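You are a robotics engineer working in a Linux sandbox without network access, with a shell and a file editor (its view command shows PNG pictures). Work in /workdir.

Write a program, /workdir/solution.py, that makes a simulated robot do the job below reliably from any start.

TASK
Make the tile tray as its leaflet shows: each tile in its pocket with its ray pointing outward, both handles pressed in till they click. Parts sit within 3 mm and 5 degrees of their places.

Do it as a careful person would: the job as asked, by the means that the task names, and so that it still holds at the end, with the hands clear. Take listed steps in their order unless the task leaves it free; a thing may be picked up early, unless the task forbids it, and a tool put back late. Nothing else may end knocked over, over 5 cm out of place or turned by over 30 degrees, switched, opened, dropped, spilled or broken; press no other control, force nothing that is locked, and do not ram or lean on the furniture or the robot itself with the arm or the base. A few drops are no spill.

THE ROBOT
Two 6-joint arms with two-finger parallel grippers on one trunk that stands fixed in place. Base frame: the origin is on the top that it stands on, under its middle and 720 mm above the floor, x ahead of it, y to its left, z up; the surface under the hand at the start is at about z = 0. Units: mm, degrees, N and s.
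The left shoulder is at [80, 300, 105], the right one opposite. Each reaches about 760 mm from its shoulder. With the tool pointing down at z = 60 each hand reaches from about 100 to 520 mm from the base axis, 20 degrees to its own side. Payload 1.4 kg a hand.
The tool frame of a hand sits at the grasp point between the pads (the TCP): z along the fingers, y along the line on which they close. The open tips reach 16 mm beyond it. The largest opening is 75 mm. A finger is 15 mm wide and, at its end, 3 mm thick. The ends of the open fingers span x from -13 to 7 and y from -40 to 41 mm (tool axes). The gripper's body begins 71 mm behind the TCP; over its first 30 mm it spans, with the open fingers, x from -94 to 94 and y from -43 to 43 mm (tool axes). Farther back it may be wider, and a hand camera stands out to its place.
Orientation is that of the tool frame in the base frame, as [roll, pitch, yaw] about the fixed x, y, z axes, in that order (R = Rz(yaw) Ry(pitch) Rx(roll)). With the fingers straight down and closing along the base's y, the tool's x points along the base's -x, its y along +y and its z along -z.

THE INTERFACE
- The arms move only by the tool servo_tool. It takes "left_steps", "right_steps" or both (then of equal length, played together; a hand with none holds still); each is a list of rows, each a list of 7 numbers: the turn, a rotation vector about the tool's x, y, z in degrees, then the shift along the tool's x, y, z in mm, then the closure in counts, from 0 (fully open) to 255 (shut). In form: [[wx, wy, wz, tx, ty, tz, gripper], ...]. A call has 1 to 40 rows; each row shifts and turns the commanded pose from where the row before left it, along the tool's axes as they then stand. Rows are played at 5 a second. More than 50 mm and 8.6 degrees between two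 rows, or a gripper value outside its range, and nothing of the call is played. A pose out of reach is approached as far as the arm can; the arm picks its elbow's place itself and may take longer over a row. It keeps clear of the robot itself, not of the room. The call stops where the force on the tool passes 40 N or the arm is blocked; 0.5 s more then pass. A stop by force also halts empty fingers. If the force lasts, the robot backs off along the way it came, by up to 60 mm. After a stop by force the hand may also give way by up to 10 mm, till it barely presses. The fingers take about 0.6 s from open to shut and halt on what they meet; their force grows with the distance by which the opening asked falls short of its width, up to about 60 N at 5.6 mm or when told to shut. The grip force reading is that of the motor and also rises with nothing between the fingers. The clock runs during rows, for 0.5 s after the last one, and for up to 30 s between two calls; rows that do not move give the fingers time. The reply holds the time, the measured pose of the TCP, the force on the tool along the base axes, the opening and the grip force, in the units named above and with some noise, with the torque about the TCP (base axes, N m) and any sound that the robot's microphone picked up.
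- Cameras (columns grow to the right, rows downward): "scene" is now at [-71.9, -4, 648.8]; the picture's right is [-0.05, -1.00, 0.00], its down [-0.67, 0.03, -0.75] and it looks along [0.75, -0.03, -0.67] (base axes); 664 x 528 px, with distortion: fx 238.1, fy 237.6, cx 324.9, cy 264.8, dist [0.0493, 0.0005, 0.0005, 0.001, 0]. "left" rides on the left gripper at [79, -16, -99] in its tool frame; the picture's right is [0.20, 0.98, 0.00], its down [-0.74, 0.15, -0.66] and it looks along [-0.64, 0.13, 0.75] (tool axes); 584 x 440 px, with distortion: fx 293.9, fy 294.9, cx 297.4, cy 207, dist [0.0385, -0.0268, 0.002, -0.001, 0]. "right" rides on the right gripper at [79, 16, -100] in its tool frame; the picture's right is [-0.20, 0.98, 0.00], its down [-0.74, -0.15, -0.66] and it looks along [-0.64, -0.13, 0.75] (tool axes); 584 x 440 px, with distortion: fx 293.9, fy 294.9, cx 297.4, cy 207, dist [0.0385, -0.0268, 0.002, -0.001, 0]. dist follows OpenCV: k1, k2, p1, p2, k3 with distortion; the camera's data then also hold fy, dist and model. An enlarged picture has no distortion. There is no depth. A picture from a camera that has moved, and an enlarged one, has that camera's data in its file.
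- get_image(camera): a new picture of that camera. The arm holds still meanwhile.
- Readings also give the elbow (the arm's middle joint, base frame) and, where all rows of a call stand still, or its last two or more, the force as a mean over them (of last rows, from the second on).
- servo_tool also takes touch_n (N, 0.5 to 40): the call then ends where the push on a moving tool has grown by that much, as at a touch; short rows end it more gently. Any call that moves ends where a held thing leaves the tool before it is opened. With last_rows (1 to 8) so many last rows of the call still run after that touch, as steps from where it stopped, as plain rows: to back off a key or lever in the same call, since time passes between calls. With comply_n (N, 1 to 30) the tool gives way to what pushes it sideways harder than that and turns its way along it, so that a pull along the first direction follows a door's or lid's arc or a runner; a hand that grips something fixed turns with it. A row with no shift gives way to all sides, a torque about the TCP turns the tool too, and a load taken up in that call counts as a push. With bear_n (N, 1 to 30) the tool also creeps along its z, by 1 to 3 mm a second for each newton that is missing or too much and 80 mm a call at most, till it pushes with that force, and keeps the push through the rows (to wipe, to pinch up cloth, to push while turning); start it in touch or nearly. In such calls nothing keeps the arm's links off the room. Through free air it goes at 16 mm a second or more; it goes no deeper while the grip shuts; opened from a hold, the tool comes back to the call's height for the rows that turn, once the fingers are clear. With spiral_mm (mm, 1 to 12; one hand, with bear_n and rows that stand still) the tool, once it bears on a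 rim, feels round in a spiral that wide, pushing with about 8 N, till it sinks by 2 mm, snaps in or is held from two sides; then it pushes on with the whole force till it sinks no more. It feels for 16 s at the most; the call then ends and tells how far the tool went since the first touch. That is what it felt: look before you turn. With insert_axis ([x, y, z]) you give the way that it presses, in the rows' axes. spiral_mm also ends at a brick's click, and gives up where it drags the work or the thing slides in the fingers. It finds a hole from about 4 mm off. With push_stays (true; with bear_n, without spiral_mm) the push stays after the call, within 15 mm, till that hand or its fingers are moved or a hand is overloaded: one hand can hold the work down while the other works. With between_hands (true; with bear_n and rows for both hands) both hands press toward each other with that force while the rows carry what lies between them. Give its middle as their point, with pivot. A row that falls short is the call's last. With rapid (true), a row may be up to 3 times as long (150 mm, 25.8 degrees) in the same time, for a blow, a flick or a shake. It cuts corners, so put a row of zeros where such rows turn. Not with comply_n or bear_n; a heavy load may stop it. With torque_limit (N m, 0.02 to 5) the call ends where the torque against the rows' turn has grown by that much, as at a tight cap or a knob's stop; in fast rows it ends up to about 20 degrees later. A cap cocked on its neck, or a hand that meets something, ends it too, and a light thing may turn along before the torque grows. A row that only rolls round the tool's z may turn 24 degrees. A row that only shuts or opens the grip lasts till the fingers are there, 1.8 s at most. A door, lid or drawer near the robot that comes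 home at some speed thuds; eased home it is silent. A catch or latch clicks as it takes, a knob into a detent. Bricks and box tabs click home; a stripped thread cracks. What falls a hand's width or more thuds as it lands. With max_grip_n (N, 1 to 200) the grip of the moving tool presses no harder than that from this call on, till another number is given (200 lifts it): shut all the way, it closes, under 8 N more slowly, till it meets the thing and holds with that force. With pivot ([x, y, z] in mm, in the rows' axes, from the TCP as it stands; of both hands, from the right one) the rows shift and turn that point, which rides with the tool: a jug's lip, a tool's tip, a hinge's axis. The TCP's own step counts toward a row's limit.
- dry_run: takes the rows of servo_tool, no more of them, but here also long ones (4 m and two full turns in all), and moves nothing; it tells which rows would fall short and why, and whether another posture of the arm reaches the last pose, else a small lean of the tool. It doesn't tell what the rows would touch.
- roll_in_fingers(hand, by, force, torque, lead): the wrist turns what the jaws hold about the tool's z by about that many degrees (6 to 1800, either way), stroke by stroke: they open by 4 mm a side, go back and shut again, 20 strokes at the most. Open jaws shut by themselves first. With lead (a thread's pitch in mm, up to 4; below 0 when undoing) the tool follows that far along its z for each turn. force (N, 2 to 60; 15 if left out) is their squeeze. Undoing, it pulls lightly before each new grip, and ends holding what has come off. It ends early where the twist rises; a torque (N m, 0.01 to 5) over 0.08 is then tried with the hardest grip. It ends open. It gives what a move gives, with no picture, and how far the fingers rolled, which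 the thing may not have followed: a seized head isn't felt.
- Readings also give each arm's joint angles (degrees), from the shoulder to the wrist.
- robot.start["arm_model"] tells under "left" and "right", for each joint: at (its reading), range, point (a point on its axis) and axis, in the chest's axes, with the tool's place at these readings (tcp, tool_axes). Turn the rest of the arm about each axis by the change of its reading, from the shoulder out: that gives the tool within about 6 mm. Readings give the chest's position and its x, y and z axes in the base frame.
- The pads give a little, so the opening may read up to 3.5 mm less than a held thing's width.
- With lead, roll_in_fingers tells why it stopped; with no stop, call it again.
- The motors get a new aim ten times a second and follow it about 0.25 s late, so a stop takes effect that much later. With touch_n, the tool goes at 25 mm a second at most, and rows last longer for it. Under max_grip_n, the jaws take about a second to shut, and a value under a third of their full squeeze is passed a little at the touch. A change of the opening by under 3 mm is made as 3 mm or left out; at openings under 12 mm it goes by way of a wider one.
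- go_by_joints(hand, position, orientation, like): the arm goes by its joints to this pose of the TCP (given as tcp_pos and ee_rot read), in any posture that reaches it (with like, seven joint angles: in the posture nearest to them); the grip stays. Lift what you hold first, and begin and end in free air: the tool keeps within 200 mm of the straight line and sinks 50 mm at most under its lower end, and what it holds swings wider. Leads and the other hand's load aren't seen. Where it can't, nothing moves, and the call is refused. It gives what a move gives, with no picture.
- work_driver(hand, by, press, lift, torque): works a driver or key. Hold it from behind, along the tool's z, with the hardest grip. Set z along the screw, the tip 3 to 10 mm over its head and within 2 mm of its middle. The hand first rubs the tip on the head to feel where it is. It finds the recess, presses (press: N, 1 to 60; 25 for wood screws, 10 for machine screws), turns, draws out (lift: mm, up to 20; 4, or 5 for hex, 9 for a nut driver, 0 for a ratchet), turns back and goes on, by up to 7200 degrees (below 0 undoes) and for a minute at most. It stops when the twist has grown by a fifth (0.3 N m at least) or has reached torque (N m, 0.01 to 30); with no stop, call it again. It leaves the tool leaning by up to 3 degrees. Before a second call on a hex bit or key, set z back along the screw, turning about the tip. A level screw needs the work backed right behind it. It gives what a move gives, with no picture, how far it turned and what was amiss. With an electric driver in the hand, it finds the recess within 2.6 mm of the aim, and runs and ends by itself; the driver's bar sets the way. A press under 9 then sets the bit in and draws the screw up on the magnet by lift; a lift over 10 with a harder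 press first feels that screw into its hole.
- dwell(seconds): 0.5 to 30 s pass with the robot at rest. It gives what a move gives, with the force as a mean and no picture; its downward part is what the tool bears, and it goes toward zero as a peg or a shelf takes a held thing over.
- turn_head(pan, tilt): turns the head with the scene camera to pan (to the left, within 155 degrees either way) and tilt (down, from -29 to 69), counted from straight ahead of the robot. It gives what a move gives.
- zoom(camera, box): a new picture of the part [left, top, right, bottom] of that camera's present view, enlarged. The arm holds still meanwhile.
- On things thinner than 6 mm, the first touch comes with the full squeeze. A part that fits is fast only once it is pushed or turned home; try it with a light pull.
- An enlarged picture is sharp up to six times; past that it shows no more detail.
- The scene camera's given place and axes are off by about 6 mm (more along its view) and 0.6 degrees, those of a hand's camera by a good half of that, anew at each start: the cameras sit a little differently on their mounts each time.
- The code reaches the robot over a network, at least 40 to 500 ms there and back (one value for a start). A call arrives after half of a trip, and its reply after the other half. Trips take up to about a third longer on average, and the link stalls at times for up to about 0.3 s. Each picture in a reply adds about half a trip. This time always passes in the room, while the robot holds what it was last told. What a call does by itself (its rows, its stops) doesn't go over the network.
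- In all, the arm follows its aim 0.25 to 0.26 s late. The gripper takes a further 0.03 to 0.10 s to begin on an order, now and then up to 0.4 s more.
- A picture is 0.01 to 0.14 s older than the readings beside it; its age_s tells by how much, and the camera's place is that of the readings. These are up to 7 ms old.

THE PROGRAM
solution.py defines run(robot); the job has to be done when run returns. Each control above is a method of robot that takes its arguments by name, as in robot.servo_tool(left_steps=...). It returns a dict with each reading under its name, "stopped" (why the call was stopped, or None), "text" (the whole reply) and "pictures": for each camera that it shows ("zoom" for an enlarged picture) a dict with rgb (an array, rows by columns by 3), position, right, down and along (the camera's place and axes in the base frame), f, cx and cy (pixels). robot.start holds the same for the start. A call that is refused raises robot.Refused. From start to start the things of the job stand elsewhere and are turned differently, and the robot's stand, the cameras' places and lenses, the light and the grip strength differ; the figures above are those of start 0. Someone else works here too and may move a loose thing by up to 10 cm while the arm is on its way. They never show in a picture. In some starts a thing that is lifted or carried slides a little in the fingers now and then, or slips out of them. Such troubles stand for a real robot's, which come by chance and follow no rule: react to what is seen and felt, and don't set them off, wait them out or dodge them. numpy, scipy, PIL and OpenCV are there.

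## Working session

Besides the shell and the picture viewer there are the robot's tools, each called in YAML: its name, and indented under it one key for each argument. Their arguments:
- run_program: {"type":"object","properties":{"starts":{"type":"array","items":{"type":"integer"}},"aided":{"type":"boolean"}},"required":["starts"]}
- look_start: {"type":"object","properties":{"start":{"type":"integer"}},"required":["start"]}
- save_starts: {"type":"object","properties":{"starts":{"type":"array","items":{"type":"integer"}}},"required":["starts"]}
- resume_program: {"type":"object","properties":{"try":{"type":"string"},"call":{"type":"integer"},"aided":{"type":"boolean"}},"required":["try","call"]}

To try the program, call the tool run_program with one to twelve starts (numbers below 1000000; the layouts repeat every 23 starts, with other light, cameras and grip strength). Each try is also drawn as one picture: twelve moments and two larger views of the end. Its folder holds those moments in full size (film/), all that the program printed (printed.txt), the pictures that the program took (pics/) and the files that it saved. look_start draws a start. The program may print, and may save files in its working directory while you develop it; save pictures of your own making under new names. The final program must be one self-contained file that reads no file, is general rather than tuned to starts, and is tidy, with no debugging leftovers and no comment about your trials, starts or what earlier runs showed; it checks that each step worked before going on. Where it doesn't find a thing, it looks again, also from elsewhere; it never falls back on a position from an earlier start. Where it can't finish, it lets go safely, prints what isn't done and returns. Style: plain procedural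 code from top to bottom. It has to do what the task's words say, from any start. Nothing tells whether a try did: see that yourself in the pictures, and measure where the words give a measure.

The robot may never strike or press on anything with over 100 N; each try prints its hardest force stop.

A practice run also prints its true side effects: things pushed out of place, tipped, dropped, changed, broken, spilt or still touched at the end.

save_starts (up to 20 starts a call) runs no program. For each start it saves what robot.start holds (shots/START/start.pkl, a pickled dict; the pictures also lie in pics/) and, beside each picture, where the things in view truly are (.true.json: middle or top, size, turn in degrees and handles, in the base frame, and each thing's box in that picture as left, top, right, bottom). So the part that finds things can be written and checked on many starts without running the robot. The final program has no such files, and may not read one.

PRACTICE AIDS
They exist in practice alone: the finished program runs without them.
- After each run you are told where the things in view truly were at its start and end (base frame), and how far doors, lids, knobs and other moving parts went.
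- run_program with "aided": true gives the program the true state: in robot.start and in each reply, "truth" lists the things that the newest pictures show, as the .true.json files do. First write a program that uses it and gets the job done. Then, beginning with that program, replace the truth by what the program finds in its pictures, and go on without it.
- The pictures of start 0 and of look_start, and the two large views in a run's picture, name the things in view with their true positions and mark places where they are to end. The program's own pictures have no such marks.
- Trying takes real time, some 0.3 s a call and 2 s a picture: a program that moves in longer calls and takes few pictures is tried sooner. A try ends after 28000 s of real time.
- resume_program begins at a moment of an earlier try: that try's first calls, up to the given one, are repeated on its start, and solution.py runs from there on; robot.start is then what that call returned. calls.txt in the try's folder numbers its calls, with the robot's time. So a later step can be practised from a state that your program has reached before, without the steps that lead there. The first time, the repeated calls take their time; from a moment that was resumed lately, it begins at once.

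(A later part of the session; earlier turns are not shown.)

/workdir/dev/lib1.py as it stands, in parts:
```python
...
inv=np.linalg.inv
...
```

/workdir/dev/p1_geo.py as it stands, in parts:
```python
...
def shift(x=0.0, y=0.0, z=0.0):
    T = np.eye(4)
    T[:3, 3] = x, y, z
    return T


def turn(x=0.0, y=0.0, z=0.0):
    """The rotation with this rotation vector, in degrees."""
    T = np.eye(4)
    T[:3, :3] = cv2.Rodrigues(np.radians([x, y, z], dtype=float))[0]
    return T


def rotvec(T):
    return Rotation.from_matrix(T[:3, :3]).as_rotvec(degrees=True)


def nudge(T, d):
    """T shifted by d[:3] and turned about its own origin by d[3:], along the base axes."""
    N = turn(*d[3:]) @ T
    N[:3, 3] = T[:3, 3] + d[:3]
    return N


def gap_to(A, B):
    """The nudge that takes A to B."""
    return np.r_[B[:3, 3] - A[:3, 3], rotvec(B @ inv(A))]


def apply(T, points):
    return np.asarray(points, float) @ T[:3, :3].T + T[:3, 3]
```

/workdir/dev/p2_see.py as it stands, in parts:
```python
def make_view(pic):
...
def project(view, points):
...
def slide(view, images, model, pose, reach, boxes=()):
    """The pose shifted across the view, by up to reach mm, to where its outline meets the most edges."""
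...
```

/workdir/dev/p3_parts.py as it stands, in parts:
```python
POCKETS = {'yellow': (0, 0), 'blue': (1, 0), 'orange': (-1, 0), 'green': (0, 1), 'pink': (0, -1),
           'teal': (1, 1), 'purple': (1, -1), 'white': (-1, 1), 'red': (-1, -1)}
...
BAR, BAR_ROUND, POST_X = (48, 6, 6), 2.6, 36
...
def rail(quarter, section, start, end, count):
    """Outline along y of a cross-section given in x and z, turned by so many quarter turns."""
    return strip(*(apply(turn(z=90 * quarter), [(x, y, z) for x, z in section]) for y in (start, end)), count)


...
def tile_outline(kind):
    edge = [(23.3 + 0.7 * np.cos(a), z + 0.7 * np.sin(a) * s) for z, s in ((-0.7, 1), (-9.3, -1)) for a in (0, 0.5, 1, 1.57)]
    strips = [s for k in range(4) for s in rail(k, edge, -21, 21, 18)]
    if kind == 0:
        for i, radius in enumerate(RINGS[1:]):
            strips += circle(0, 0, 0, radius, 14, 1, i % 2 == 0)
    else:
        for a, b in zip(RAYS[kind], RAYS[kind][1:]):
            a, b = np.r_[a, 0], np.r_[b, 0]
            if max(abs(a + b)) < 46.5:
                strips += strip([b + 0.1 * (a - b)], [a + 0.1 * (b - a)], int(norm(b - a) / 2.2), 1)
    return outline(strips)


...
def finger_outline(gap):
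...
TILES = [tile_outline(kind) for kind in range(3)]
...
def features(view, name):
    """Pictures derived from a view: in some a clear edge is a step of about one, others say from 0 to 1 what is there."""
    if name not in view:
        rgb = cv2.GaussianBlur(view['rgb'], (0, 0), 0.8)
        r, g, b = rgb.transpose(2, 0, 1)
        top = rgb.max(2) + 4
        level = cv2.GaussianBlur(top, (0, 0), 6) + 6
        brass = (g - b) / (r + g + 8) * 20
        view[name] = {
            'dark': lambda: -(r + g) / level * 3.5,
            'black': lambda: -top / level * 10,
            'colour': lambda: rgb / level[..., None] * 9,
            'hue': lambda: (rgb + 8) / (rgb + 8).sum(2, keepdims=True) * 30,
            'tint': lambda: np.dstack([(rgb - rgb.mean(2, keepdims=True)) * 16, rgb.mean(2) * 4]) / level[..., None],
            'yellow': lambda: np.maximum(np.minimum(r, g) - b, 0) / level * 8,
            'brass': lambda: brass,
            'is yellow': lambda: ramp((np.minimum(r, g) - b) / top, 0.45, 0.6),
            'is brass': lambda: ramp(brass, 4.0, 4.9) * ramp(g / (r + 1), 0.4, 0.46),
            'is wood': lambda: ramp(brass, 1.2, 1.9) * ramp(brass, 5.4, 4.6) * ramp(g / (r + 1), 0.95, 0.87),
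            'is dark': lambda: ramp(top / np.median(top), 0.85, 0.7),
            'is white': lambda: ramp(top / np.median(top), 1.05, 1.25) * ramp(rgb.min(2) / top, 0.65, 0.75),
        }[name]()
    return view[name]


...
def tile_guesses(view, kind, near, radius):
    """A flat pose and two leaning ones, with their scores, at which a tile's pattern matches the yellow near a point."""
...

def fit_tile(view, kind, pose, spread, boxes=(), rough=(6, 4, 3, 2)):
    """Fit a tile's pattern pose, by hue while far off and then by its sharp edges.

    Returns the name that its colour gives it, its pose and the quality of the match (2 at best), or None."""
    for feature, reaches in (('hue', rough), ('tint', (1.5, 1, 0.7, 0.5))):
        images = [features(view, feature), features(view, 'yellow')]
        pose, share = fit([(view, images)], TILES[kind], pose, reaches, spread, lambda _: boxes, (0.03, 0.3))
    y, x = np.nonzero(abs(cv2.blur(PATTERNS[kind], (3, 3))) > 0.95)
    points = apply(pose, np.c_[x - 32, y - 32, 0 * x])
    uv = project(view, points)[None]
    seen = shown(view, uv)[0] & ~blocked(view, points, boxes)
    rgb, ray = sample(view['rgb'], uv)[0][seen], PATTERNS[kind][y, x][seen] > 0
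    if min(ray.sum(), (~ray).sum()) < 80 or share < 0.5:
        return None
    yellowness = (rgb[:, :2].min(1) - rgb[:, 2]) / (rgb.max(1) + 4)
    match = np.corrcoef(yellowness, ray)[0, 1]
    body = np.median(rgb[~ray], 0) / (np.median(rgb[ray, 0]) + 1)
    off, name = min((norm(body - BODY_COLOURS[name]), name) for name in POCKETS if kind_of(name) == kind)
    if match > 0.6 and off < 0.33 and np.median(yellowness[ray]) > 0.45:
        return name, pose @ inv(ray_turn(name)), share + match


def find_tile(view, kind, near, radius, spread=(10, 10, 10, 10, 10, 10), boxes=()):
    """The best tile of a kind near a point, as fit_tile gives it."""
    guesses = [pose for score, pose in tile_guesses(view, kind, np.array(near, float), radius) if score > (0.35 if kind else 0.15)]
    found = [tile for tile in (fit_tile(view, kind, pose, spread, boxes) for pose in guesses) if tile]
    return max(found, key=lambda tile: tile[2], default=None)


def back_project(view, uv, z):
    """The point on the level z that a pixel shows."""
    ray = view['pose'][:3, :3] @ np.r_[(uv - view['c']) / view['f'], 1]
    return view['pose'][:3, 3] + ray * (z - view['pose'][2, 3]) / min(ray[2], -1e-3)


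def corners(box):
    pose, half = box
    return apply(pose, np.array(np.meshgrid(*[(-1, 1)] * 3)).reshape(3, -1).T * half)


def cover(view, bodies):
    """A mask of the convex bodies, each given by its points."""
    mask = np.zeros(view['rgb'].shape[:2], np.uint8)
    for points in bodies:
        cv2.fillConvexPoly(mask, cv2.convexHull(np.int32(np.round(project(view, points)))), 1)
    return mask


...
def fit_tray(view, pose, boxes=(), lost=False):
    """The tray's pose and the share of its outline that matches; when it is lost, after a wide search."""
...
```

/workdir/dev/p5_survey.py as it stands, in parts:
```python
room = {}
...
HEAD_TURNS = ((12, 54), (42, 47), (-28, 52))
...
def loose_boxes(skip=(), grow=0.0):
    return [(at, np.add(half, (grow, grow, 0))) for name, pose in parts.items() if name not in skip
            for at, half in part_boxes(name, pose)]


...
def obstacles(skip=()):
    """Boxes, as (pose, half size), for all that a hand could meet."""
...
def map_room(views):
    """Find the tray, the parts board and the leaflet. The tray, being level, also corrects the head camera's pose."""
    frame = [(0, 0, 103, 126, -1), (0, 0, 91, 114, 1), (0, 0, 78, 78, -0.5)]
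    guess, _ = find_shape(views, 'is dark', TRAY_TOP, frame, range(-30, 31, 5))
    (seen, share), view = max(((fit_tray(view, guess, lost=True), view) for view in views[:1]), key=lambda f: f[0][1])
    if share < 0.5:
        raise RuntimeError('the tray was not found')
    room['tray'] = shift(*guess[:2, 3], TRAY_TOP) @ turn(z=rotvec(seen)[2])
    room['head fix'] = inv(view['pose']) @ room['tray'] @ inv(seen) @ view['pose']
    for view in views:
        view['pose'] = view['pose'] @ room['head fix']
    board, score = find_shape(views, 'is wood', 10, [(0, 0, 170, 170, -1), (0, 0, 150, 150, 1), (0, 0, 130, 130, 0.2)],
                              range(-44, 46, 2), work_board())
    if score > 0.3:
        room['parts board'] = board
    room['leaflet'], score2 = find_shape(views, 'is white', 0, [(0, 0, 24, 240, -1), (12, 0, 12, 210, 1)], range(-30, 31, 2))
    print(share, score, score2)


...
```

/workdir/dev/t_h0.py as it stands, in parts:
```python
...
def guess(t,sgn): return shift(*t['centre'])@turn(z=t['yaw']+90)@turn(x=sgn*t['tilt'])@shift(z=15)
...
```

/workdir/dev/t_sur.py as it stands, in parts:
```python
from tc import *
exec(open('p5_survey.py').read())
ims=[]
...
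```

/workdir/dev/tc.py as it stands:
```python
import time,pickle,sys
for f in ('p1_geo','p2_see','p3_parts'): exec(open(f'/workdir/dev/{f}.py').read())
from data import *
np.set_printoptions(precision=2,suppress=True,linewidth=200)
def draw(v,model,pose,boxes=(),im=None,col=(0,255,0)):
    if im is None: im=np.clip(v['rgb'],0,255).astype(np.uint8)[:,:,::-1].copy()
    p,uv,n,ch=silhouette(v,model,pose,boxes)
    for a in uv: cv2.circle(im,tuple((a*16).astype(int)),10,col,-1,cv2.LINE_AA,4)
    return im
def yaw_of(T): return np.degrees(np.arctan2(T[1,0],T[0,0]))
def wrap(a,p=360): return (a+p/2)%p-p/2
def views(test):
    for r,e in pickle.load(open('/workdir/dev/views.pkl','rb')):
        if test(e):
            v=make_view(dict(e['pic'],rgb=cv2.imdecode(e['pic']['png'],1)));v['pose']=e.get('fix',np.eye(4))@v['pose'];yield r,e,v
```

View /workdir/pics/m.png

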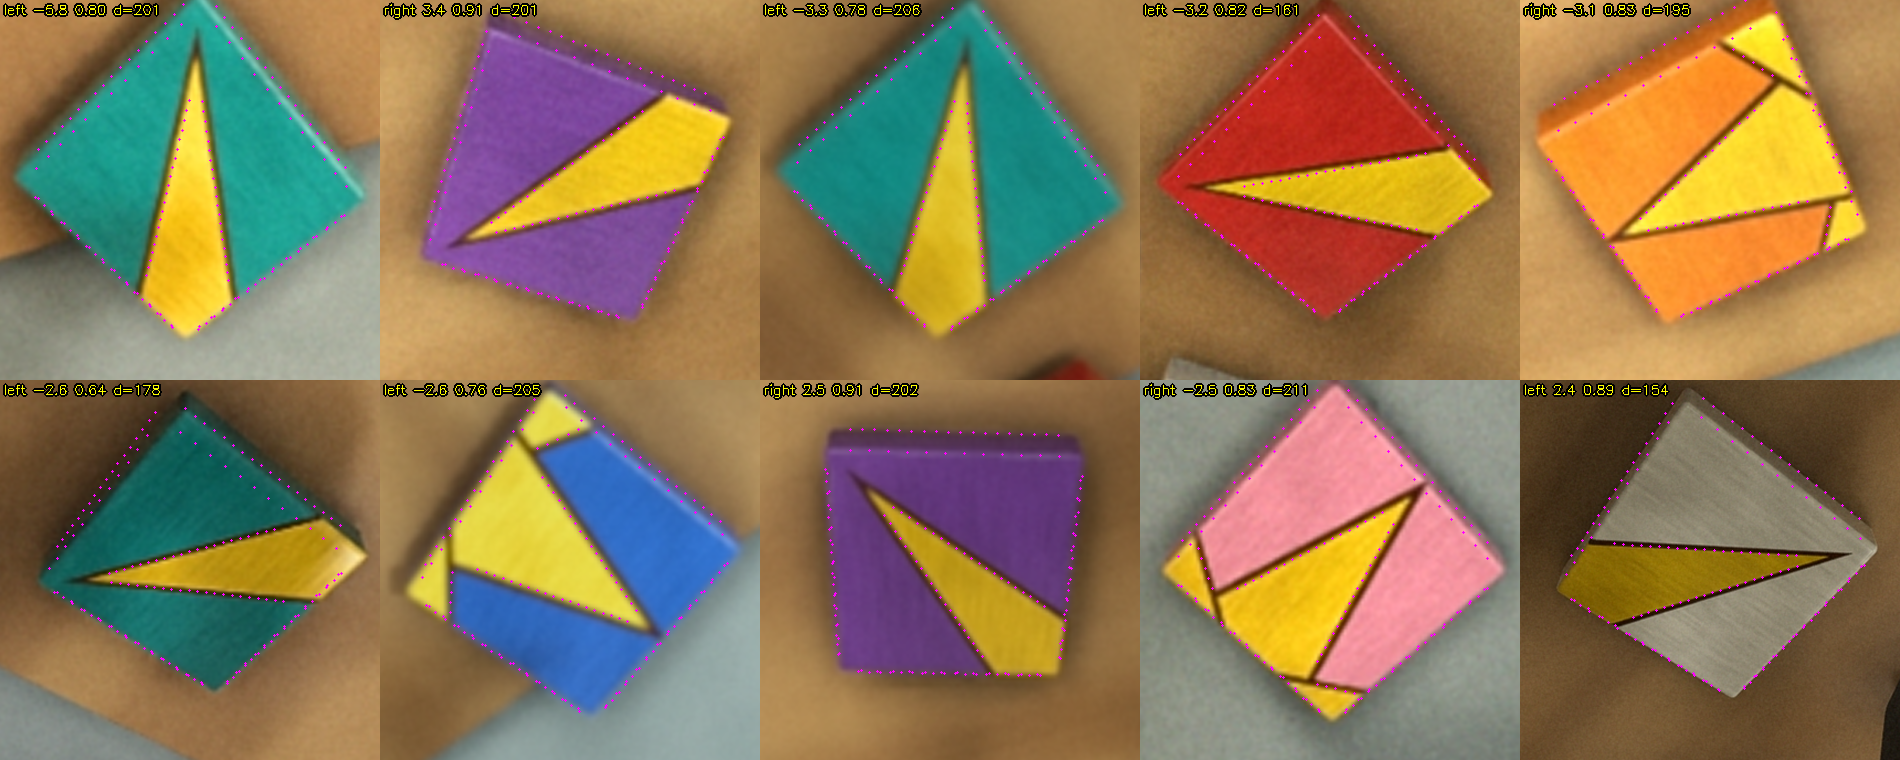

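```bash
cd /workdir/dev
python3 - <<'E'
s=open('p3_parts.py').read()
s=s.replace("strips = [s for k in range(4) for s in rail(k, edge, -21, 21, 18)]","strips = [s for k in range(4) for s in rail(k, edge, -21, 21, 18) + rail(k, [(23.6, -0.3)], -21, 21, 12)]")
s=s.replace("""            'hue': lambda: (rgb + 8) / (rgb + 8).sum(2, keepdims=True) * 30,
""","")
a=s.index("def fit_tile");b=s.index("    y, x = np.nonzero(abs(cv2.blur")
s=s[:a]+'''def fit_tile(views, kind, pose, spread, boxes=(), reaches=(4, 3, 2, 1.5, 1, 0.7, 0.5)):
    """Fit a tile's pattern pose. Returns the name that its colour gives it, its pose and the quality of the match
    (2 at best), or None if the last of the views does not show such a tile there."""
    pairs, view = [(view, [features(view, 'tint'), features(view, 'yellow')]) for view in views], views[-1]
    pose, share = fit(pairs, TILES[kind], pose, reaches, spread, lambda _: boxes, (0.03, 0.3))
'''+s[b:]
a=s.index("def find_tile");b=s.index("def back_project")
s=s[:a]+'''def find_tile(view, kind, near, radius, spread=(10, 10, 10, 10, 10, 10), boxes=()):
    """The best tile of a kind near a point, as fit_tile gives it."""
    guesses = [pose for score, pose in tile_guesses(view, kind, np.array(near, float), radius) if score > (0.35 if kind else 0.1)]
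    found = [tile for tile in (fit_tile([view], kind, pose, spread, boxes) for pose in guesses) if tile]
    return max(found, key=lambda tile: tile[2], default=None)


'''+s[b:]
s=s.replace("if match > 0.6 and","if match > 0.55 and")
open('p3_parts.py','w').write(s)
s=open('p5_survey.py').read()
s=s.replace("""    (seen, share), view = max(((fit_tray(view, guess, lost=True), view) for view in views[:1]), key=lambda f: f[0][1])
""","""    view = min(views, key=lambda view: norm(project(view, guess[:3, 3]) - view['c']))
    seen, share = fit_tray(view, guess, lost=True)
""").replace("room['leaflet'], score2 =","room['leaflet'], _ =").replace("    print(share, score, score2)\n","")
open('p5_survey.py','w').write(s)
E
python3 t_sur.py | grep MISS
cat > p4_arm.py <<'E'


SIDES = {'left': 1, 'right': -1}
LOW, HIGH = np.array([-145, -88, 25, -88, -88, -118]), np.array([145, 118, 175, 88, 88, 118])
FRICTION = np.array([0.2, 0.38, 0.33, 0.22, 0.26, 0.23])
WIDEST = 74.9
FINGER = np.array([(16, -4.1, 2.6), (2, -17, 5.1), (-10, -29, 8.5), (-40, -66, 24), (-66, -94, 34)])
BODY = ((shift(-44, 0, -86), (51, 50, 16)), (shift(82, 0, -106), (20, 34, 20)), (shift(-44, 0, -190), (48, 48, 50)))

link = {}
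arms = {}


def shoulder(hand):
    return np.array([60, 300 * SIDES[hand], 105.1])


def forward(hand, q):
    """The tool's pose at these joint angles: swing, shoulder, elbow, wrist pitch, wrist lean and roll."""
    return (shift(*shoulder(hand)) @ turn(z=q[0]) @ shift(20) @ turn(y=q[1]) @ shift(z=264) @ turn(y=q[2] - 90)
            @ shift(245, 0, 60) @ turn(y=q[3] - 90) @ shift(z=-74) @ turn(x=q[4]) @ turn(z=q[5])
            @ shift(-44, 0, -166.3) @ turn(y=180))


def inverse(hand, T):
    """The joint angles for a tool pose. Beyond reach they are those of the stretched arm."""
    wrist = apply(T, (-44, 0, -166.3)) - shoulder(hand)
    swing = np.degrees(np.arctan2(wrist[1], wrist[0]))
    R = turn(z=-swing) @ T @ turn(y=180)
    pitch, lean, roll = np.arctan2(R[0, 2], R[2, 2]), -np.arcsin(np.clip(R[1, 2], -1, 1)), np.arctan2(R[1, 0], R[1, 1])
    out, up = np.hypot(*wrist[:2]) - 20 + 74 * np.sin(pitch), wrist[2] + 74 * np.cos(pitch)
    upper, fore = 264, np.hypot(245, 60)
    span = np.clip(np.hypot(out, up), 20, upper + fore - 0.01)
    raised = np.arctan2(out, up) - np.arccos((upper ** 2 + span ** 2 - fore ** 2) / (2 * upper * span))
    elbow = np.pi - np.arccos((upper ** 2 + fore ** 2 - span ** 2) / (2 * upper * fore)) + np.arctan2(60, 245)
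    return np.r_[swing, np.degrees([raised, elbow, pitch - raised - elbow + np.pi, lean, roll])]


def pose_at(hand, q):
    """The tool's true pose at these joint readings, as far as the arm's errors are known."""
    error = arms[hand]['error']
    return shift(*error[6:9]) @ forward(hand, q + error[:6])


def joints_for(hand, T):
    error = arms[hand]['error']
    return inverse(hand, shift(*-error[6:9]) @ T) - error[:6]


def margin(hand, T):
    """By how many degrees a tool pose is within the arm's range; nearness to its own foot counts as well."""
    q = joints_for(hand, T)
    tool_out, camera_out = norm(apply(T, [(0, 0, 0), (79, 0, -99)])[:, :2] - shoulder(hand)[:2], axis=1)
    return min((q - LOW).min(), (HIGH - q).min(), tool_out - 132, camera_out - 86)


def read_pose(hand):
    T = shift(*link['reply'][hand + '_tcp_pos'])
    T[:3, :3] = Rotation.from_euler('xyz', link['reply'][hand + '_ee_rot'], degrees=True).as_matrix()
    return T


def joints(hand):
    return inverse(hand, read_pose(hand))


def tool(hand):
    return pose_at(hand, joints(hand))


def finger_gap(hand):
    return link['reply'][hand + '_finger_gap']


def take_stock(hand):
    """Go on from the measured pose, as the robot does at the start and after a stop."""
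    arms[hand].update(aim=read_pose(hand), goal=joints(hand), lead=np.zeros(6), bias=np.zeros(6))


def connect(robot):
    link.update(robot=robot, reply=robot.start)
    for hand in SIDES:
        arms[hand] = dict(error=np.zeros(12), mount=np.eye(4), opening=WIDEST, holds=None,
                          camera=inv(read_pose(hand)) @ make_view(robot.start['pictures'][hand])['pose'])
        take_stock(hand)


def send(hand, steps, **options):
    """Play steps, each a move in the tool's frame. Returns whether they all were played."""
    closure = float(np.clip(255 * (1 - arms[hand]['opening'] / WIDEST), 0, 255))
    rows = [[*map(float, rotvec(step)), *map(float, step[:3, 3]), closure] for step in steps]
    for first in range(0, len(rows), 40):
        link['reply'] = link['robot'].servo_tool(**{hand + '_steps': rows[first:first + 40]}, **options)
        if link['reply']['stopped']:
            take_stock(hand)
            return False
    return True


def play(hand, path, learn=True, **options):
    """Run the arm along joint angles. Each joint is led by its friction and by the lag learnt from the moves before."""
    arm, steps = arms[hand], []
    for q in [*path, path[-1]]:
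        arm['lead'] = np.where(abs(q - arm['goal']) > 0.02, FRICTION * np.sign(q - arm['goal']), arm['lead'])
        aim = forward(hand, q + arm['lead'] + arm['bias'])
        steps.append(inv(arm['aim']) @ aim)
        arm.update(aim=aim, goal=q)
    done = send(hand, steps, **options)
    if done and learn:
        arm['bias'] = np.clip(arm['bias'] + 0.7 * (arm['goal'] - joints(hand)), -1.2, 1.2)
    return done


def set_grip(hand, opening, rows=1):
    arms[hand]['opening'] = opening
    send(hand, [np.eye(4)] * rows)


def leg(hand, start, end, pace):
    """Joint angles from one set to another, easing in and out, with the tool going about pace mm a row at most."""
    probes = [forward(hand, start + (end - start) * s) for s in (0, 0.25, 0.5, 0.75, 1)]
    gaps = np.array([gap_to(a, b) for a, b in zip(probes, probes[1:])])
    length = 4 * max(norm(gaps[:, :3], axis=1).max() / pace, norm(gaps[:, 3:], axis=1).max() / 6.5)
    speeds = np.ones(int(np.ceil(length)) + 1)
    speeds[[0, -1]] = 0.5
    return [start + (end - start) * s for s in np.cumsum(speeds) / speeds.sum()]


def straight(hand, start, end, pace):
    """Joint angles that take the tool along a straight line from one pose to another."""
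    gap = gap_to(start, end)
    count = int(np.ceil(max(norm(gap[:3]) / pace, norm(gap[3:]) / 5, 1)))
    return [joints_for(hand, nudge(start, gap * s)) for s in np.arange(1, count + 1) / count]


def glide(hand, *poses, pace=10, **options):
    """Move the tool in straight lines through poses."""
    poses = [pose_at(hand, arms[hand]['goal']), *poses]
    return play(hand, [q for a, b in zip(poses, poses[1:]) for q in straight(hand, a, b, pace)], **options)


def settle(hand, T, back, tolerance, tries=5):
    """Bring the tool to a pose within a tolerance (mm). As the joints stick on small steps, each try backs off by the
    given vector and comes in again the same way. Returns whether it got there."""
    q, behind = joints_for(hand, T), shift(*back) @ T
    run_up = joints_for(hand, behind) - q
    run_up = np.where(abs(run_up) < 0.6, 0.6 * np.where(abs(run_up) < 0.15, (1, -1, 1, 1, -1, 1), np.sign(run_up)), run_up)
    for _ in range(tries):
        path = straight(hand, pose_at(hand, arms[hand]['goal']), behind, 12)
        if not play(hand, path + [q + run_up, q + run_up * 0.6, q + run_up * 0.25, q]):
            return False
        off = gap_to(T, tool(hand))
        if norm(off[:2]) < tolerance and abs(off[2]) < 1.5 * tolerance and norm(off[3:]) < tolerance:
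            return True
    return norm(off[:3]) < 3


def finger_rings(opening):
    """Cross-sections of both fingers in the tool's frame, from the tips back."""
    return np.array([[[(x, side * (opening / 2 + y), z) for x, y in ((7, 0), (7, thick), (back, min(thick, 6)), (back, 0))]
                      for z, back, thick in FINGER] for side in (1, -1)])


def hand_points(opening):
    rings = finger_rings(opening)
    rings = np.concatenate([rings, (rings[:, :, :2] + rings[:, :, :1:-1]) / 2], 2)
    between = [rings[:, :-1] + (rings[:, 1:] - rings[:, :-1]) * s for s in (0, 0.33, 0.67)]
    return np.vstack([np.reshape(between, (-1, 3)), rings[:, -1].reshape(-1, 3), *map(corners, BODY)])


def look(hand, at=None, radius=0):
    """A view from a hand's camera; with a point given, enlarged to show that radius around it."""
    arm = arms[hand]
    if at is None:
        view = make_view(link['robot'].get_image(camera=hand)['pictures'][hand])
    else:
        lens = dict(make_view(link['robot'].start['pictures'][hand]), pose=tool(hand) @ arm['mount'] @ arm['camera'])
        size = np.array(lens['rgb'].shape[1::-1])
        half = np.clip(lens['f'][0] * radius / apply(inv(lens['pose']), at)[2], 40, size[1] / 2 - 1) * size / size[1]
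        middle = np.clip(project(lens, at), half, size - half)
        box = [int(v) for v in (*(middle - half), *(middle + half))]
        view = make_view(link['robot'].zoom(camera=hand, box=box)['pictures']['zoom'])
    view.update(hand=hand, joints=joints(hand), gap=finger_gap(hand), camera=inv(read_pose(hand)) @ view['pose'])
    return place_view(view)


def place_view(view):
    """Set a hand's view where the calibrated arm puts it, and mask the hand's own fingers."""
    hand = view['hand']
    view['pose'] = arms[hand]['mount'] @ view['camera']
    rings = finger_rings(view['gap'])
    mask = cover(view, [rings[side, i:i + 2].reshape(-1, 3) for side in (0, 1) for i in range(4)] + [corners(BODY[0])])
    view['hidden'] = cv2.dilate(mask, np.ones((int(view['f'][0] / 45),) * 2))
    view['pose'] = pose_at(hand, view['joints']) @ view['pose']
    return view
E
cat > p6_move.py <<'E'


def part_points(name):
    """Points on a part's surface, in its own frame."""
    if name in POCKETS:
        return np.array([(x, y, z) for x in (-23, -12, 0, 12, 23) for y in (-23, -12, 0, 12, 23) for z in (0, -10)
                         if 23 in (abs(x), abs(y))], float)
    around = np.array([(np.cos(a), np.sin(a)) for a in np.arange(8) * np.pi / 4])
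    return np.vstack([np.c_[np.full(8, x), 6 * around] for x in np.linspace(-46, 46, 9)]
                     + [np.c_[x + r * around[:, 0], r * around[:, 1], np.full(8, z)]
                        for x in (-POST_X, POST_X) for z, r in ((-16, 4.5), (-27, 5.4), (-36, 1.5))])


def clearance(points, boxes, upright=1.0):
    """The least distance of points from boxes, below zero inside. Upright distance counts so many times."""
    frames, halves = inv(np.array([pose for pose, _ in boxes])), np.array([half for _, half in boxes])
    beyond = abs(points @ frames[:, :3, :3].transpose(0, 2, 1) + frames[:, None, :3, 3]) - halves[:, None]
    beyond *= 1 + (upright - 1) * frames[:, None, :3, 2] ** 2
    return (norm(np.maximum(beyond, 0), axis=2) + np.minimum(beyond.max(2), 0)).min()


def swept_points(hand):
    """Points of a hand and of what it holds, in the tool's frame."""
    points = hand_points(max(finger_gap(hand), arms[hand]['opening']))
    if arms[hand]['holds']:
        name, in_hand = arms[hand]['holds']
        points = np.vstack([points, apply(in_hand, part_points(name))])
    return points


def lifted(hand, q, z):
    """Joint angles with the tool raised to a height, and drawn in where it would get out of reach."""
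    T = pose_at(hand, q)
    rise, inward = max(z - T[2, 3], 0), shoulder(hand)[:2] - T[:2, 3]
    poses = [shift(*inward / norm(inward) * rise * share, rise) @ T for share in (0, 0.5, 1)]
    return joints_for(hand, next((pose for pose in poses if margin(hand, pose) > 1), T))


def travel(hand, T):
    """Take a hand to a pose by the lowest way that is clear."""
    start, end = arms[hand]['goal'], joints_for(hand, T)
    held = arms[hand]['holds']
    points, boxes = swept_points(hand), obstacles(held[:1] if held else ())
    enough = min(14, *(clearance(apply(pose_at(hand, q), points), boxes) - 1 for q in (start, end)))
    ways = []
    for z in (0, 75, 95, 120, 150):
        stops = [start, lifted(hand, start, z), lifted(hand, end, z), end]
        legs = [(a, b) for a, b in zip(stops, stops[1:]) if abs(a - b).max() > 0.01]
        path = [q for a, b in legs for q in leg(hand, a, b, 28 if held else 38)] or [end]
        probes = [q for a, b in legs for q in leg(hand, a, b, 14)] or [end]
        ways.append((min(clearance(apply(pose_at(hand, q), points), boxes) for q in probes), path))
        if ways[-1][0] >= enough:
            break
    if not play(hand, max(ways, key=lambda way: way[0])[1]):
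        glide(hand, pose_at(hand, lifted(hand, joints(hand), tool(hand)[2, 3] + 30)))
        return False
    return True


def resting(hand, out, swing):
    """A pose with the tool pointing down, so far out from the shoulder."""
    return shift(*shoulder(hand)[:2], 130) @ turn(z=swing) @ shift(out) @ turn(y=180)


def swing_to(hand, *poses):
    stops = [arms[hand]['goal'], *(joints_for(hand, T) for T in poses)]
    play(hand, [q for a, b in zip(stops, stops[1:]) for q in leg(hand, a, b, 38)])


def park(hand):
    """Swing an arm, drawn in, out of the head camera's view."""
    swing = {'left': 115, 'right': -85}[hand]
    if not arms[hand].get('parked'):
        drawn_in = resting(hand, 210, arms[hand]['goal'][0])
        if 'tray' in room:
            travel(hand, drawn_in)
        swing_to(hand, drawn_in, resting(hand, 210, swing), resting(hand, 340 if hand == 'left' else 210, swing))
        arms[hand]['parked'] = True


def stand_by(hand):
    """Bring an arm in front of its shoulder, clear of the other arm's work."""
    if arms[hand].pop('parked', False):
        swing_to(hand, resting(hand, 210, arms[hand]['goal'][0]), resting(hand, 210, 0))
    elif tool(hand)[1, 3] * SIDES[hand] < 280 or tool(hand)[2, 3] < 70:
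        travel(hand, resting(hand, 240, 5 * SIDES[hand]))


def other(hand):
    return 'left' if hand == 'right' else 'right'


def use(hand):
    """Give one arm the room in the middle."""
    if not arms[other(hand)].get('parked'):
        stand_by(other(hand))
    if arms[hand].get('parked'):
        stand_by(hand)


def vantage(hand, point, roll, distance, least_tilt=0):
    """A clear pose in which the tool points at a point from about a distance, as upright as the arm allows, or None."""
    swing = np.degrees(np.arctan2(*(point - shoulder(hand))[1::-1]))
    points, boxes = swept_points(hand), obstacles()
    options = [(abs(tilt) + farther / 2 + abs(less) / 2, tilt, distance + farther, roll * (1 - less / 100))
               for tilt in range(-20, 61, 10) if tilt >= least_tilt or not least_tilt
               for farther in (0, 20, 50, 90, 140, 200) for less in (0, 30, 60)]
    for _, tilt, far, rolled in sorted(options):
        T = shift(*point) @ turn(z=swing) @ turn(y=-tilt) @ turn(z=rolled) @ turn(y=180) @ shift(z=-far)
        if margin(hand, T) > 5 and clearance(apply(T, points), boxes) > 22:
            return T


def head_views():
    """Enlarged views of the whole table, taken with both arms out of the way."""
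    robot, views = link['robot'], []
    for hand in SIDES:
        park(hand)
    lens = robot.start['pictures']['scene']
    middle, half = np.array([lens['cx'], lens['cy']]), lens['f'] * np.array([0.36, 0.288])
    for pan, tilt in HEAD_TURNS:
        link['reply'] = robot.turn_head(pan=pan, tilt=tilt)
        box = [int(v) for v in (*(middle - half), *(middle + half))]
        views.append(make_view(robot.zoom(camera='scene', box=box)['pictures']['zoom']))
        views[-1]['pose'] = views[-1]['pose'] @ room.get('head fix', np.eye(4))
    return views


def find_mount(hand, views):
    """Where a hand's camera sits, from enlarged views of the fingertips against different backgrounds."""
    view = dict(views[0], pose=np.mean([view['camera'] for view in views], 0), hidden=0 * views[0]['hidden'])
    pairs = [(dict(view, rgb=one['rgb'], pose=one['camera']), [features(one, 'black')]) for one in views]
    images, model = [np.mean([images[0] for _, images in pairs], 0)], finger_outline(views[0]['gap'])
    sight = -view['pose'][:3, 3] / norm(view['pose'][:3, 3])
    guesses = [slide(view, images, model, shift(*sight * depth), 9) for depth in (-8, -4, 0, 4, 8)]
    fingers, share = max((fit(pairs, model, guess, (2, 1.5, 1, 1, 0.6, 0.6), (4, 4, 4, 0.05, 0.05, 0.05)) for guess in guesses),
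                         key=lambda found: found[1])
    arms[hand]['mount'] = arms[hand]['seat'] = shift(*-fingers[:3, 3])
    return share > 0.5


def learn_errors(hand, sightings):
    """Fit an arm's joint offsets, the shift of its foot and its camera's turn to (joint readings, true camera pose)."""
    arm = arms[hand]

    def misfit(error):
        arm.update(error=error, mount=turn(*error[9:]) @ arm['seat'])
        gaps = [gap_to(pose_at(hand, view['joints']) @ arm['mount'] @ view['camera'] @ inv(true) @ room['tray'], room['tray'])
                for view, true in sightings]
        return np.r_[np.ravel(np.divide(gaps, (0.5, 0.5, 0.7, 0.2, 0.2, 0.15))), error / np.repeat((2, 8, 0.4), (6, 3, 3))]

    misfit(least_squares(misfit, arm['error'], loss='soft_l1', diff_step=None, max_nfev=20).x)


CALIBRATION = {'left': ((0, 0, 0, 110, 0), (40, -50, 70, 75, 0), (-30, 60, -70, 75, 0), (50, 60, 0, 70, 25),
                        (-20, -60, -85, 70, 0), (0, 20, 85, 90, 20)),
               'right': ((0, 0, 0, 150, 30), (20, -30, 55, 130, 30), (-20, -30, -55, 130, 30), (-30, -50, 0, 90, 20))}


def calibrate(hand):
    """Learn an arm's errors from views of its own fingertips and of the tray."""
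    use(hand)
    tips, views, sightings = [], [], []
    for extra in (0, 40):
        for x, y, roll, distance, tilt in CALIBRATION[hand]:
            pose = vantage(hand, apply(room['tray'], (x, y, 0)), roll, distance + extra, tilt)
            if pose is not None and travel(hand, pose):
                views.append(look(hand, room['tray'][:3, 3], 140))
                if len(tips) < 4 or extra:
                    tips.append(look(hand, apply(tool(hand), (2, 0, 10)), 45))
        mounted = find_mount(hand, tips)
        for view in views:
            seen, share = fit_tray(place_view(view), room['tray'], loose_boxes(grow=6), lost=True)
            if share > 0.55:
                sightings.append((view, room['tray'] @ inv(seen) @ view['pose']))
                learn_errors(hand, sightings)
        views = []
        if mounted and len(sightings) >= len(CALIBRATION[hand]) - 1:
            return
    if not sightings:
        raise RuntimeError(f'the {hand} hand did not find the tray')
E
```

```text
   teal 1.9 [  8. -10.  -1.] 1   blue 2.0 [  8. -11.  -0.] 2   purple 1.9 [ -3. -13.  -3.] 0   green 1.9 [ -3. -13.  -4.] 0  MISSING {'name': 'yellow tile', 'centre': [516.0, 513.0, 13.0], 'size': [48.0, 48.0, 10.0], 'yaw': -104.0, 'tilt': 18, 'foot_top_z': [0.0, 27.0]}
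```

```bash
cd /workdir; ls; ls dev; wc -l dev/p*.py; cat dev/p1_geo.py dev/p2_see.py
```

```text
dev
pics
runs
shots
solution.py
start0
data.py
e1.py
e2.py
e3.py
e4.py
e5.py
e6.py
kin0.py
lib0.py
lib1.py
mont.py
p1_geo.py
p2_see.py
p3_parts.py
p4_arm.py
p5_survey.py
p6_move.py
t_cal.py
t_fing.py
t_geo.py
t_h0.py
t_hid.py
t_ho.py
t_sur.py
t_t2.py
t_tile.py
t_tile0.py
t_tray.py
t_y.py
tc.py
tops.pkl
trayfits.pkl
views.pkl
vis0.py
   38 dev/p1_geo.py
  131 dev/p2_see.py
  318 dev/p3_parts.py
  195 dev/p4_arm.py
   74 dev/p5_survey.py
  181 dev/p6_move.py
  937 total
import cv2
import numpy as np
from numpy.linalg import inv, norm
from scipy.optimize import least_squares
from scipy.spatial.transform import Rotation


def shift(x=0.0, y=0.0, z=0.0):
    T = np.eye(4)
    T[:3, 3] = x, y, z
    return T


def turn(x=0.0, y=0.0, z=0.0):
    """The rotation with this rotation vector, in degrees."""
    T = np.eye(4)
    T[:3, :3] = cv2.Rodrigues(np.radians([x, y, z], dtype=float))[0]
    return T


def rotvec(T):
    return Rotation.from_matrix(T[:3, :3]).as_rotvec(degrees=True)


def nudge(T, d):
    """T shifted by d[:3] and turned about its own origin by d[3:], along the base axes."""
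    N = turn(*d[3:]) @ T
    N[:3, 3] = T[:3, 3] + d[:3]
    return N


def gap_to(A, B):
    """The nudge that takes A to B."""
    return np.r_[B[:3, 3] - A[:3, 3], rotvec(B @ inv(A))]


def apply(T, points):
    return np.asarray(points, float) @ T[:3, :3].T + T[:3, 3]


def make_view(pic):
    pose = shift(*pic['position'])
    u, _, v = np.linalg.svd(np.array([pic['right'], pic['down'], pic['along']]).T)
    pose[:3, :3] = u @ v
    return dict(rgb=np.asarray(pic['rgb'], np.float32), pose=pose, dist=pic.get('dist', [0] * 5),
                hidden=np.zeros(pic['rgb'].shape[:2], np.uint8),
                f=np.array([pic['f'], pic.get('fy', pic['f'])]), c=np.array([pic['cx'], pic['cy']]))


def project(view, points):
    P = apply(inv(view['pose']), points)
    depth = np.maximum(P[..., 2], 1.0)
    x, y = np.clip(P[..., 0] / depth, -2, 2), np.clip(P[..., 1] / depth, -2, 2)
    k1, k2, p1, p2 = view['dist'][:4]
    r = np.minimum(x * x + y * y, 2.0)
    s = 1 + k1 * r + k2 * r * r
    uv = np.stack([x * s + 2 * p1 * x * y + p2 * (r + 2 * x * x), y * s + p1 * (r + 2 * y * y) + 2 * p2 * x * y], -1)
    return uv * view['f'] + view['c']


def sample(image, uv):
    uv = np.ascontiguousarray(uv, np.float32)
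    return cv2.remap(image, uv, None, cv2.INTER_LINEAR, borderMode=cv2.BORDER_REPLICATE)


def shown(view, uv):
    """Which of a grid of pixels lie in the picture and clear of the hand's own fingers."""
    height, width = view['hidden'].shape
    inside = (uv > 3).all(-1) & (uv[..., 0] < width - 4) & (uv[..., 1] < height - 4)
    return inside & (sample(view['hidden'], uv) == 0)


def strip(start, end, count, channel=0):
    """Outline samples along a prism between two cross-sections. Seen from the camera, the outside is to the right of the way from start to end."""
    start, end = (np.resize(np.array(s, float), (16, 3)) for s in (start, end))
    return [(start + (end - start) * s, end - start, channel) for s in (np.arange(count) + 0.5) / count]


def outline(strips):
    return tuple(np.array(part) for part in zip(*strips))


def blocked(view, points, boxes):
    """Which points lie behind one of the boxes (pose, half size)."""
    hidden = np.zeros(len(points), bool)
    for pose, half in boxes:
        eye = apply(inv(pose), view['pose'][:3, 3])
        ray = apply(inv(pose), points) - eye + 1e-9
        a, b = (-np.array(half) - eye) / ray, (np.array(half) - eye) / ray
        near, far = np.minimum(a, b).max(1), np.maximum(a, b).min(1)
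        hidden |= (near < far) & (near < 1) & (far > 0)
    return hidden


def silhouette(view, model, pose, boxes):
    """The visible outline points of a model: in its own frame, in the picture, their outward normals and channels."""
    sections, ways, channel = model
    uv = project(view, apply(pose, sections))
    along = project(view, apply(pose, sections.mean(1) + 0.01 * ways.mean(1))) - project(view, apply(pose, sections.mean(1)))
    pick = np.arange(len(uv)), (uv[..., 1] * along[:, :1] - uv[..., 0] * along[:, 1:]).argmax(1)
    points, uv = sections[pick], uv[pick]
    along = project(view, apply(pose, points + 0.01 * ways[pick])) - uv
    normal = along[:, ::-1] * [-1, 1] / (norm(along, axis=1, keepdims=True) + 1e-9)
    seen = shown(view, uv[None])[0] & ~blocked(view, apply(pose, points), boxes)
    return points[seen], uv[seen], normal[seen], channel[seen]


def find_edges(images, uv, normal, channel, reach):
    """For each outline point: how far along its normal the nearest strong edge lies (pixels), and its strength."""
    steps = np.arange(-int(reach) - 2, int(reach) + 3)
    slope = np.zeros((len(uv), len(steps) - 2))
    for k in np.unique(channel):
        mine = channel == k
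        profile = sample(images[k], uv[mine, None] + steps[:, None] * normal[mine, None])
        drop = profile[:, :-2] - profile[:, 2:]
        slope[mine] = norm(drop, axis=2) if drop.ndim == 3 else drop
    peak = (slope[:, 1:-1] >= slope[:, :-2]) & (slope[:, 1:-1] > slope[:, 2:])
    best = (peak * np.maximum(slope[:, 1:-1], 0) / (1 + (steps[2:-2] / reach) ** 2)).argmax(1)
    a, b, c = (slope[np.arange(len(uv)), best + i] for i in range(3))
    found = peak[np.arange(len(uv)), best] & (b > 0)
    return steps[best + 2] + found * 0.5 * (c - a) / np.maximum(2 * b - a - c, 1e-6), b * found


def fit(views, model, pose, reaches, spread=(10, 10, 10, 5, 5, 5), boxes=lambda pose: (), slack=(0.01, 0.01)):
    """Move a model's outline onto the edges of the views, given as (view, feature images).

    Each round looks for edges within one of the reaches (mm). The spread says how far off the pose may be, the slack
    by how much all edges of a channel may seem to lie outside the model. Returns the pose and the share of points on an edge."""
    guess, prior = pose, np.diag(1 / np.r_[spread, slack] ** 2)
    for reach in reaches:
        rows, misses, weights, widths = [], [], [], []
        for view, images in views:
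            points, uv, normal, channel = silhouette(view, model, pose, boxes(pose))
            if len(points) < 4:
                continue
            scale = view['f'][0] / norm(apply(pose, points) - view['pose'][:3, 3], axis=1)
            width = max(reach * scale.mean(), 1.5)
            miss, strength = find_edges(images, uv, normal, channel, width)
            moved = project(view, np.array([apply(nudge(pose, d), points) for d in np.eye(6) * 0.01]))
            rows.append(np.c_[((moved - uv) * normal).sum(2).T * 100, np.eye(2)[channel] * scale[:, None]])
            misses.append(miss)
            weights.append(np.clip(strength, 0, 1) ** 2)
            widths.append(np.full(len(miss), width))
        if not rows:
            return guess, 0.0
        J, miss, weight, width = (np.concatenate(v) for v in (rows, misses, weights, widths))
        step = np.zeros(8)
        for tight in (1.0, 0.5, 0.3, 0.3):
            w = weight / (1 + ((miss - J @ step) / (tight * width)) ** 2) ** 2 / (0.5 * width) ** 2
            step = np.linalg.solve(J.T @ (J * w[:, None]) + prior, J.T @ (w * miss) + prior @ np.r_[gap_to(pose, guess), 0, 0])
        pose = nudge(pose, step[:6])
    return pose, np.mean((np.abs(miss - J @ step) < 0.6 * width) & (weight > 0.2))


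def slide(view, images, model, pose, reach, boxes=()):
    """The pose shifted across the view, by up to reach mm, to where its outline meets the most edges."""
    points, uv, normal, channel = silhouette(view, model, pose, boxes)
    if len(points) < 4:
        return pose
    depth = apply(inv(view['pose']), apply(pose, points))[:, 2].mean()
    pixel = view['f'][0] / depth
    grid = np.stack(np.meshgrid(*[np.arange(-reach, reach + 1, 1.5)] * 2), -1).reshape(-1, 2)
    score = np.zeros(len(grid))
    for k in np.unique(channel):
        soft = cv2.GaussianBlur(images[k], (0, 0), max(0.8 * pixel, 0.7))
        at, way = uv[channel == k] + grid[:, None] * pixel, normal[channel == k] * max(1.2 * pixel, 1)
        drop = sample(soft, at - way) - sample(soft, at + way)
        score += np.clip(norm(drop, axis=2) if drop.ndim == 3 else drop, -1.5, 1.5).sum(1)
    return shift(*(view['pose'][:3, :2] @ grid[score.argmax()])) @ pose
```

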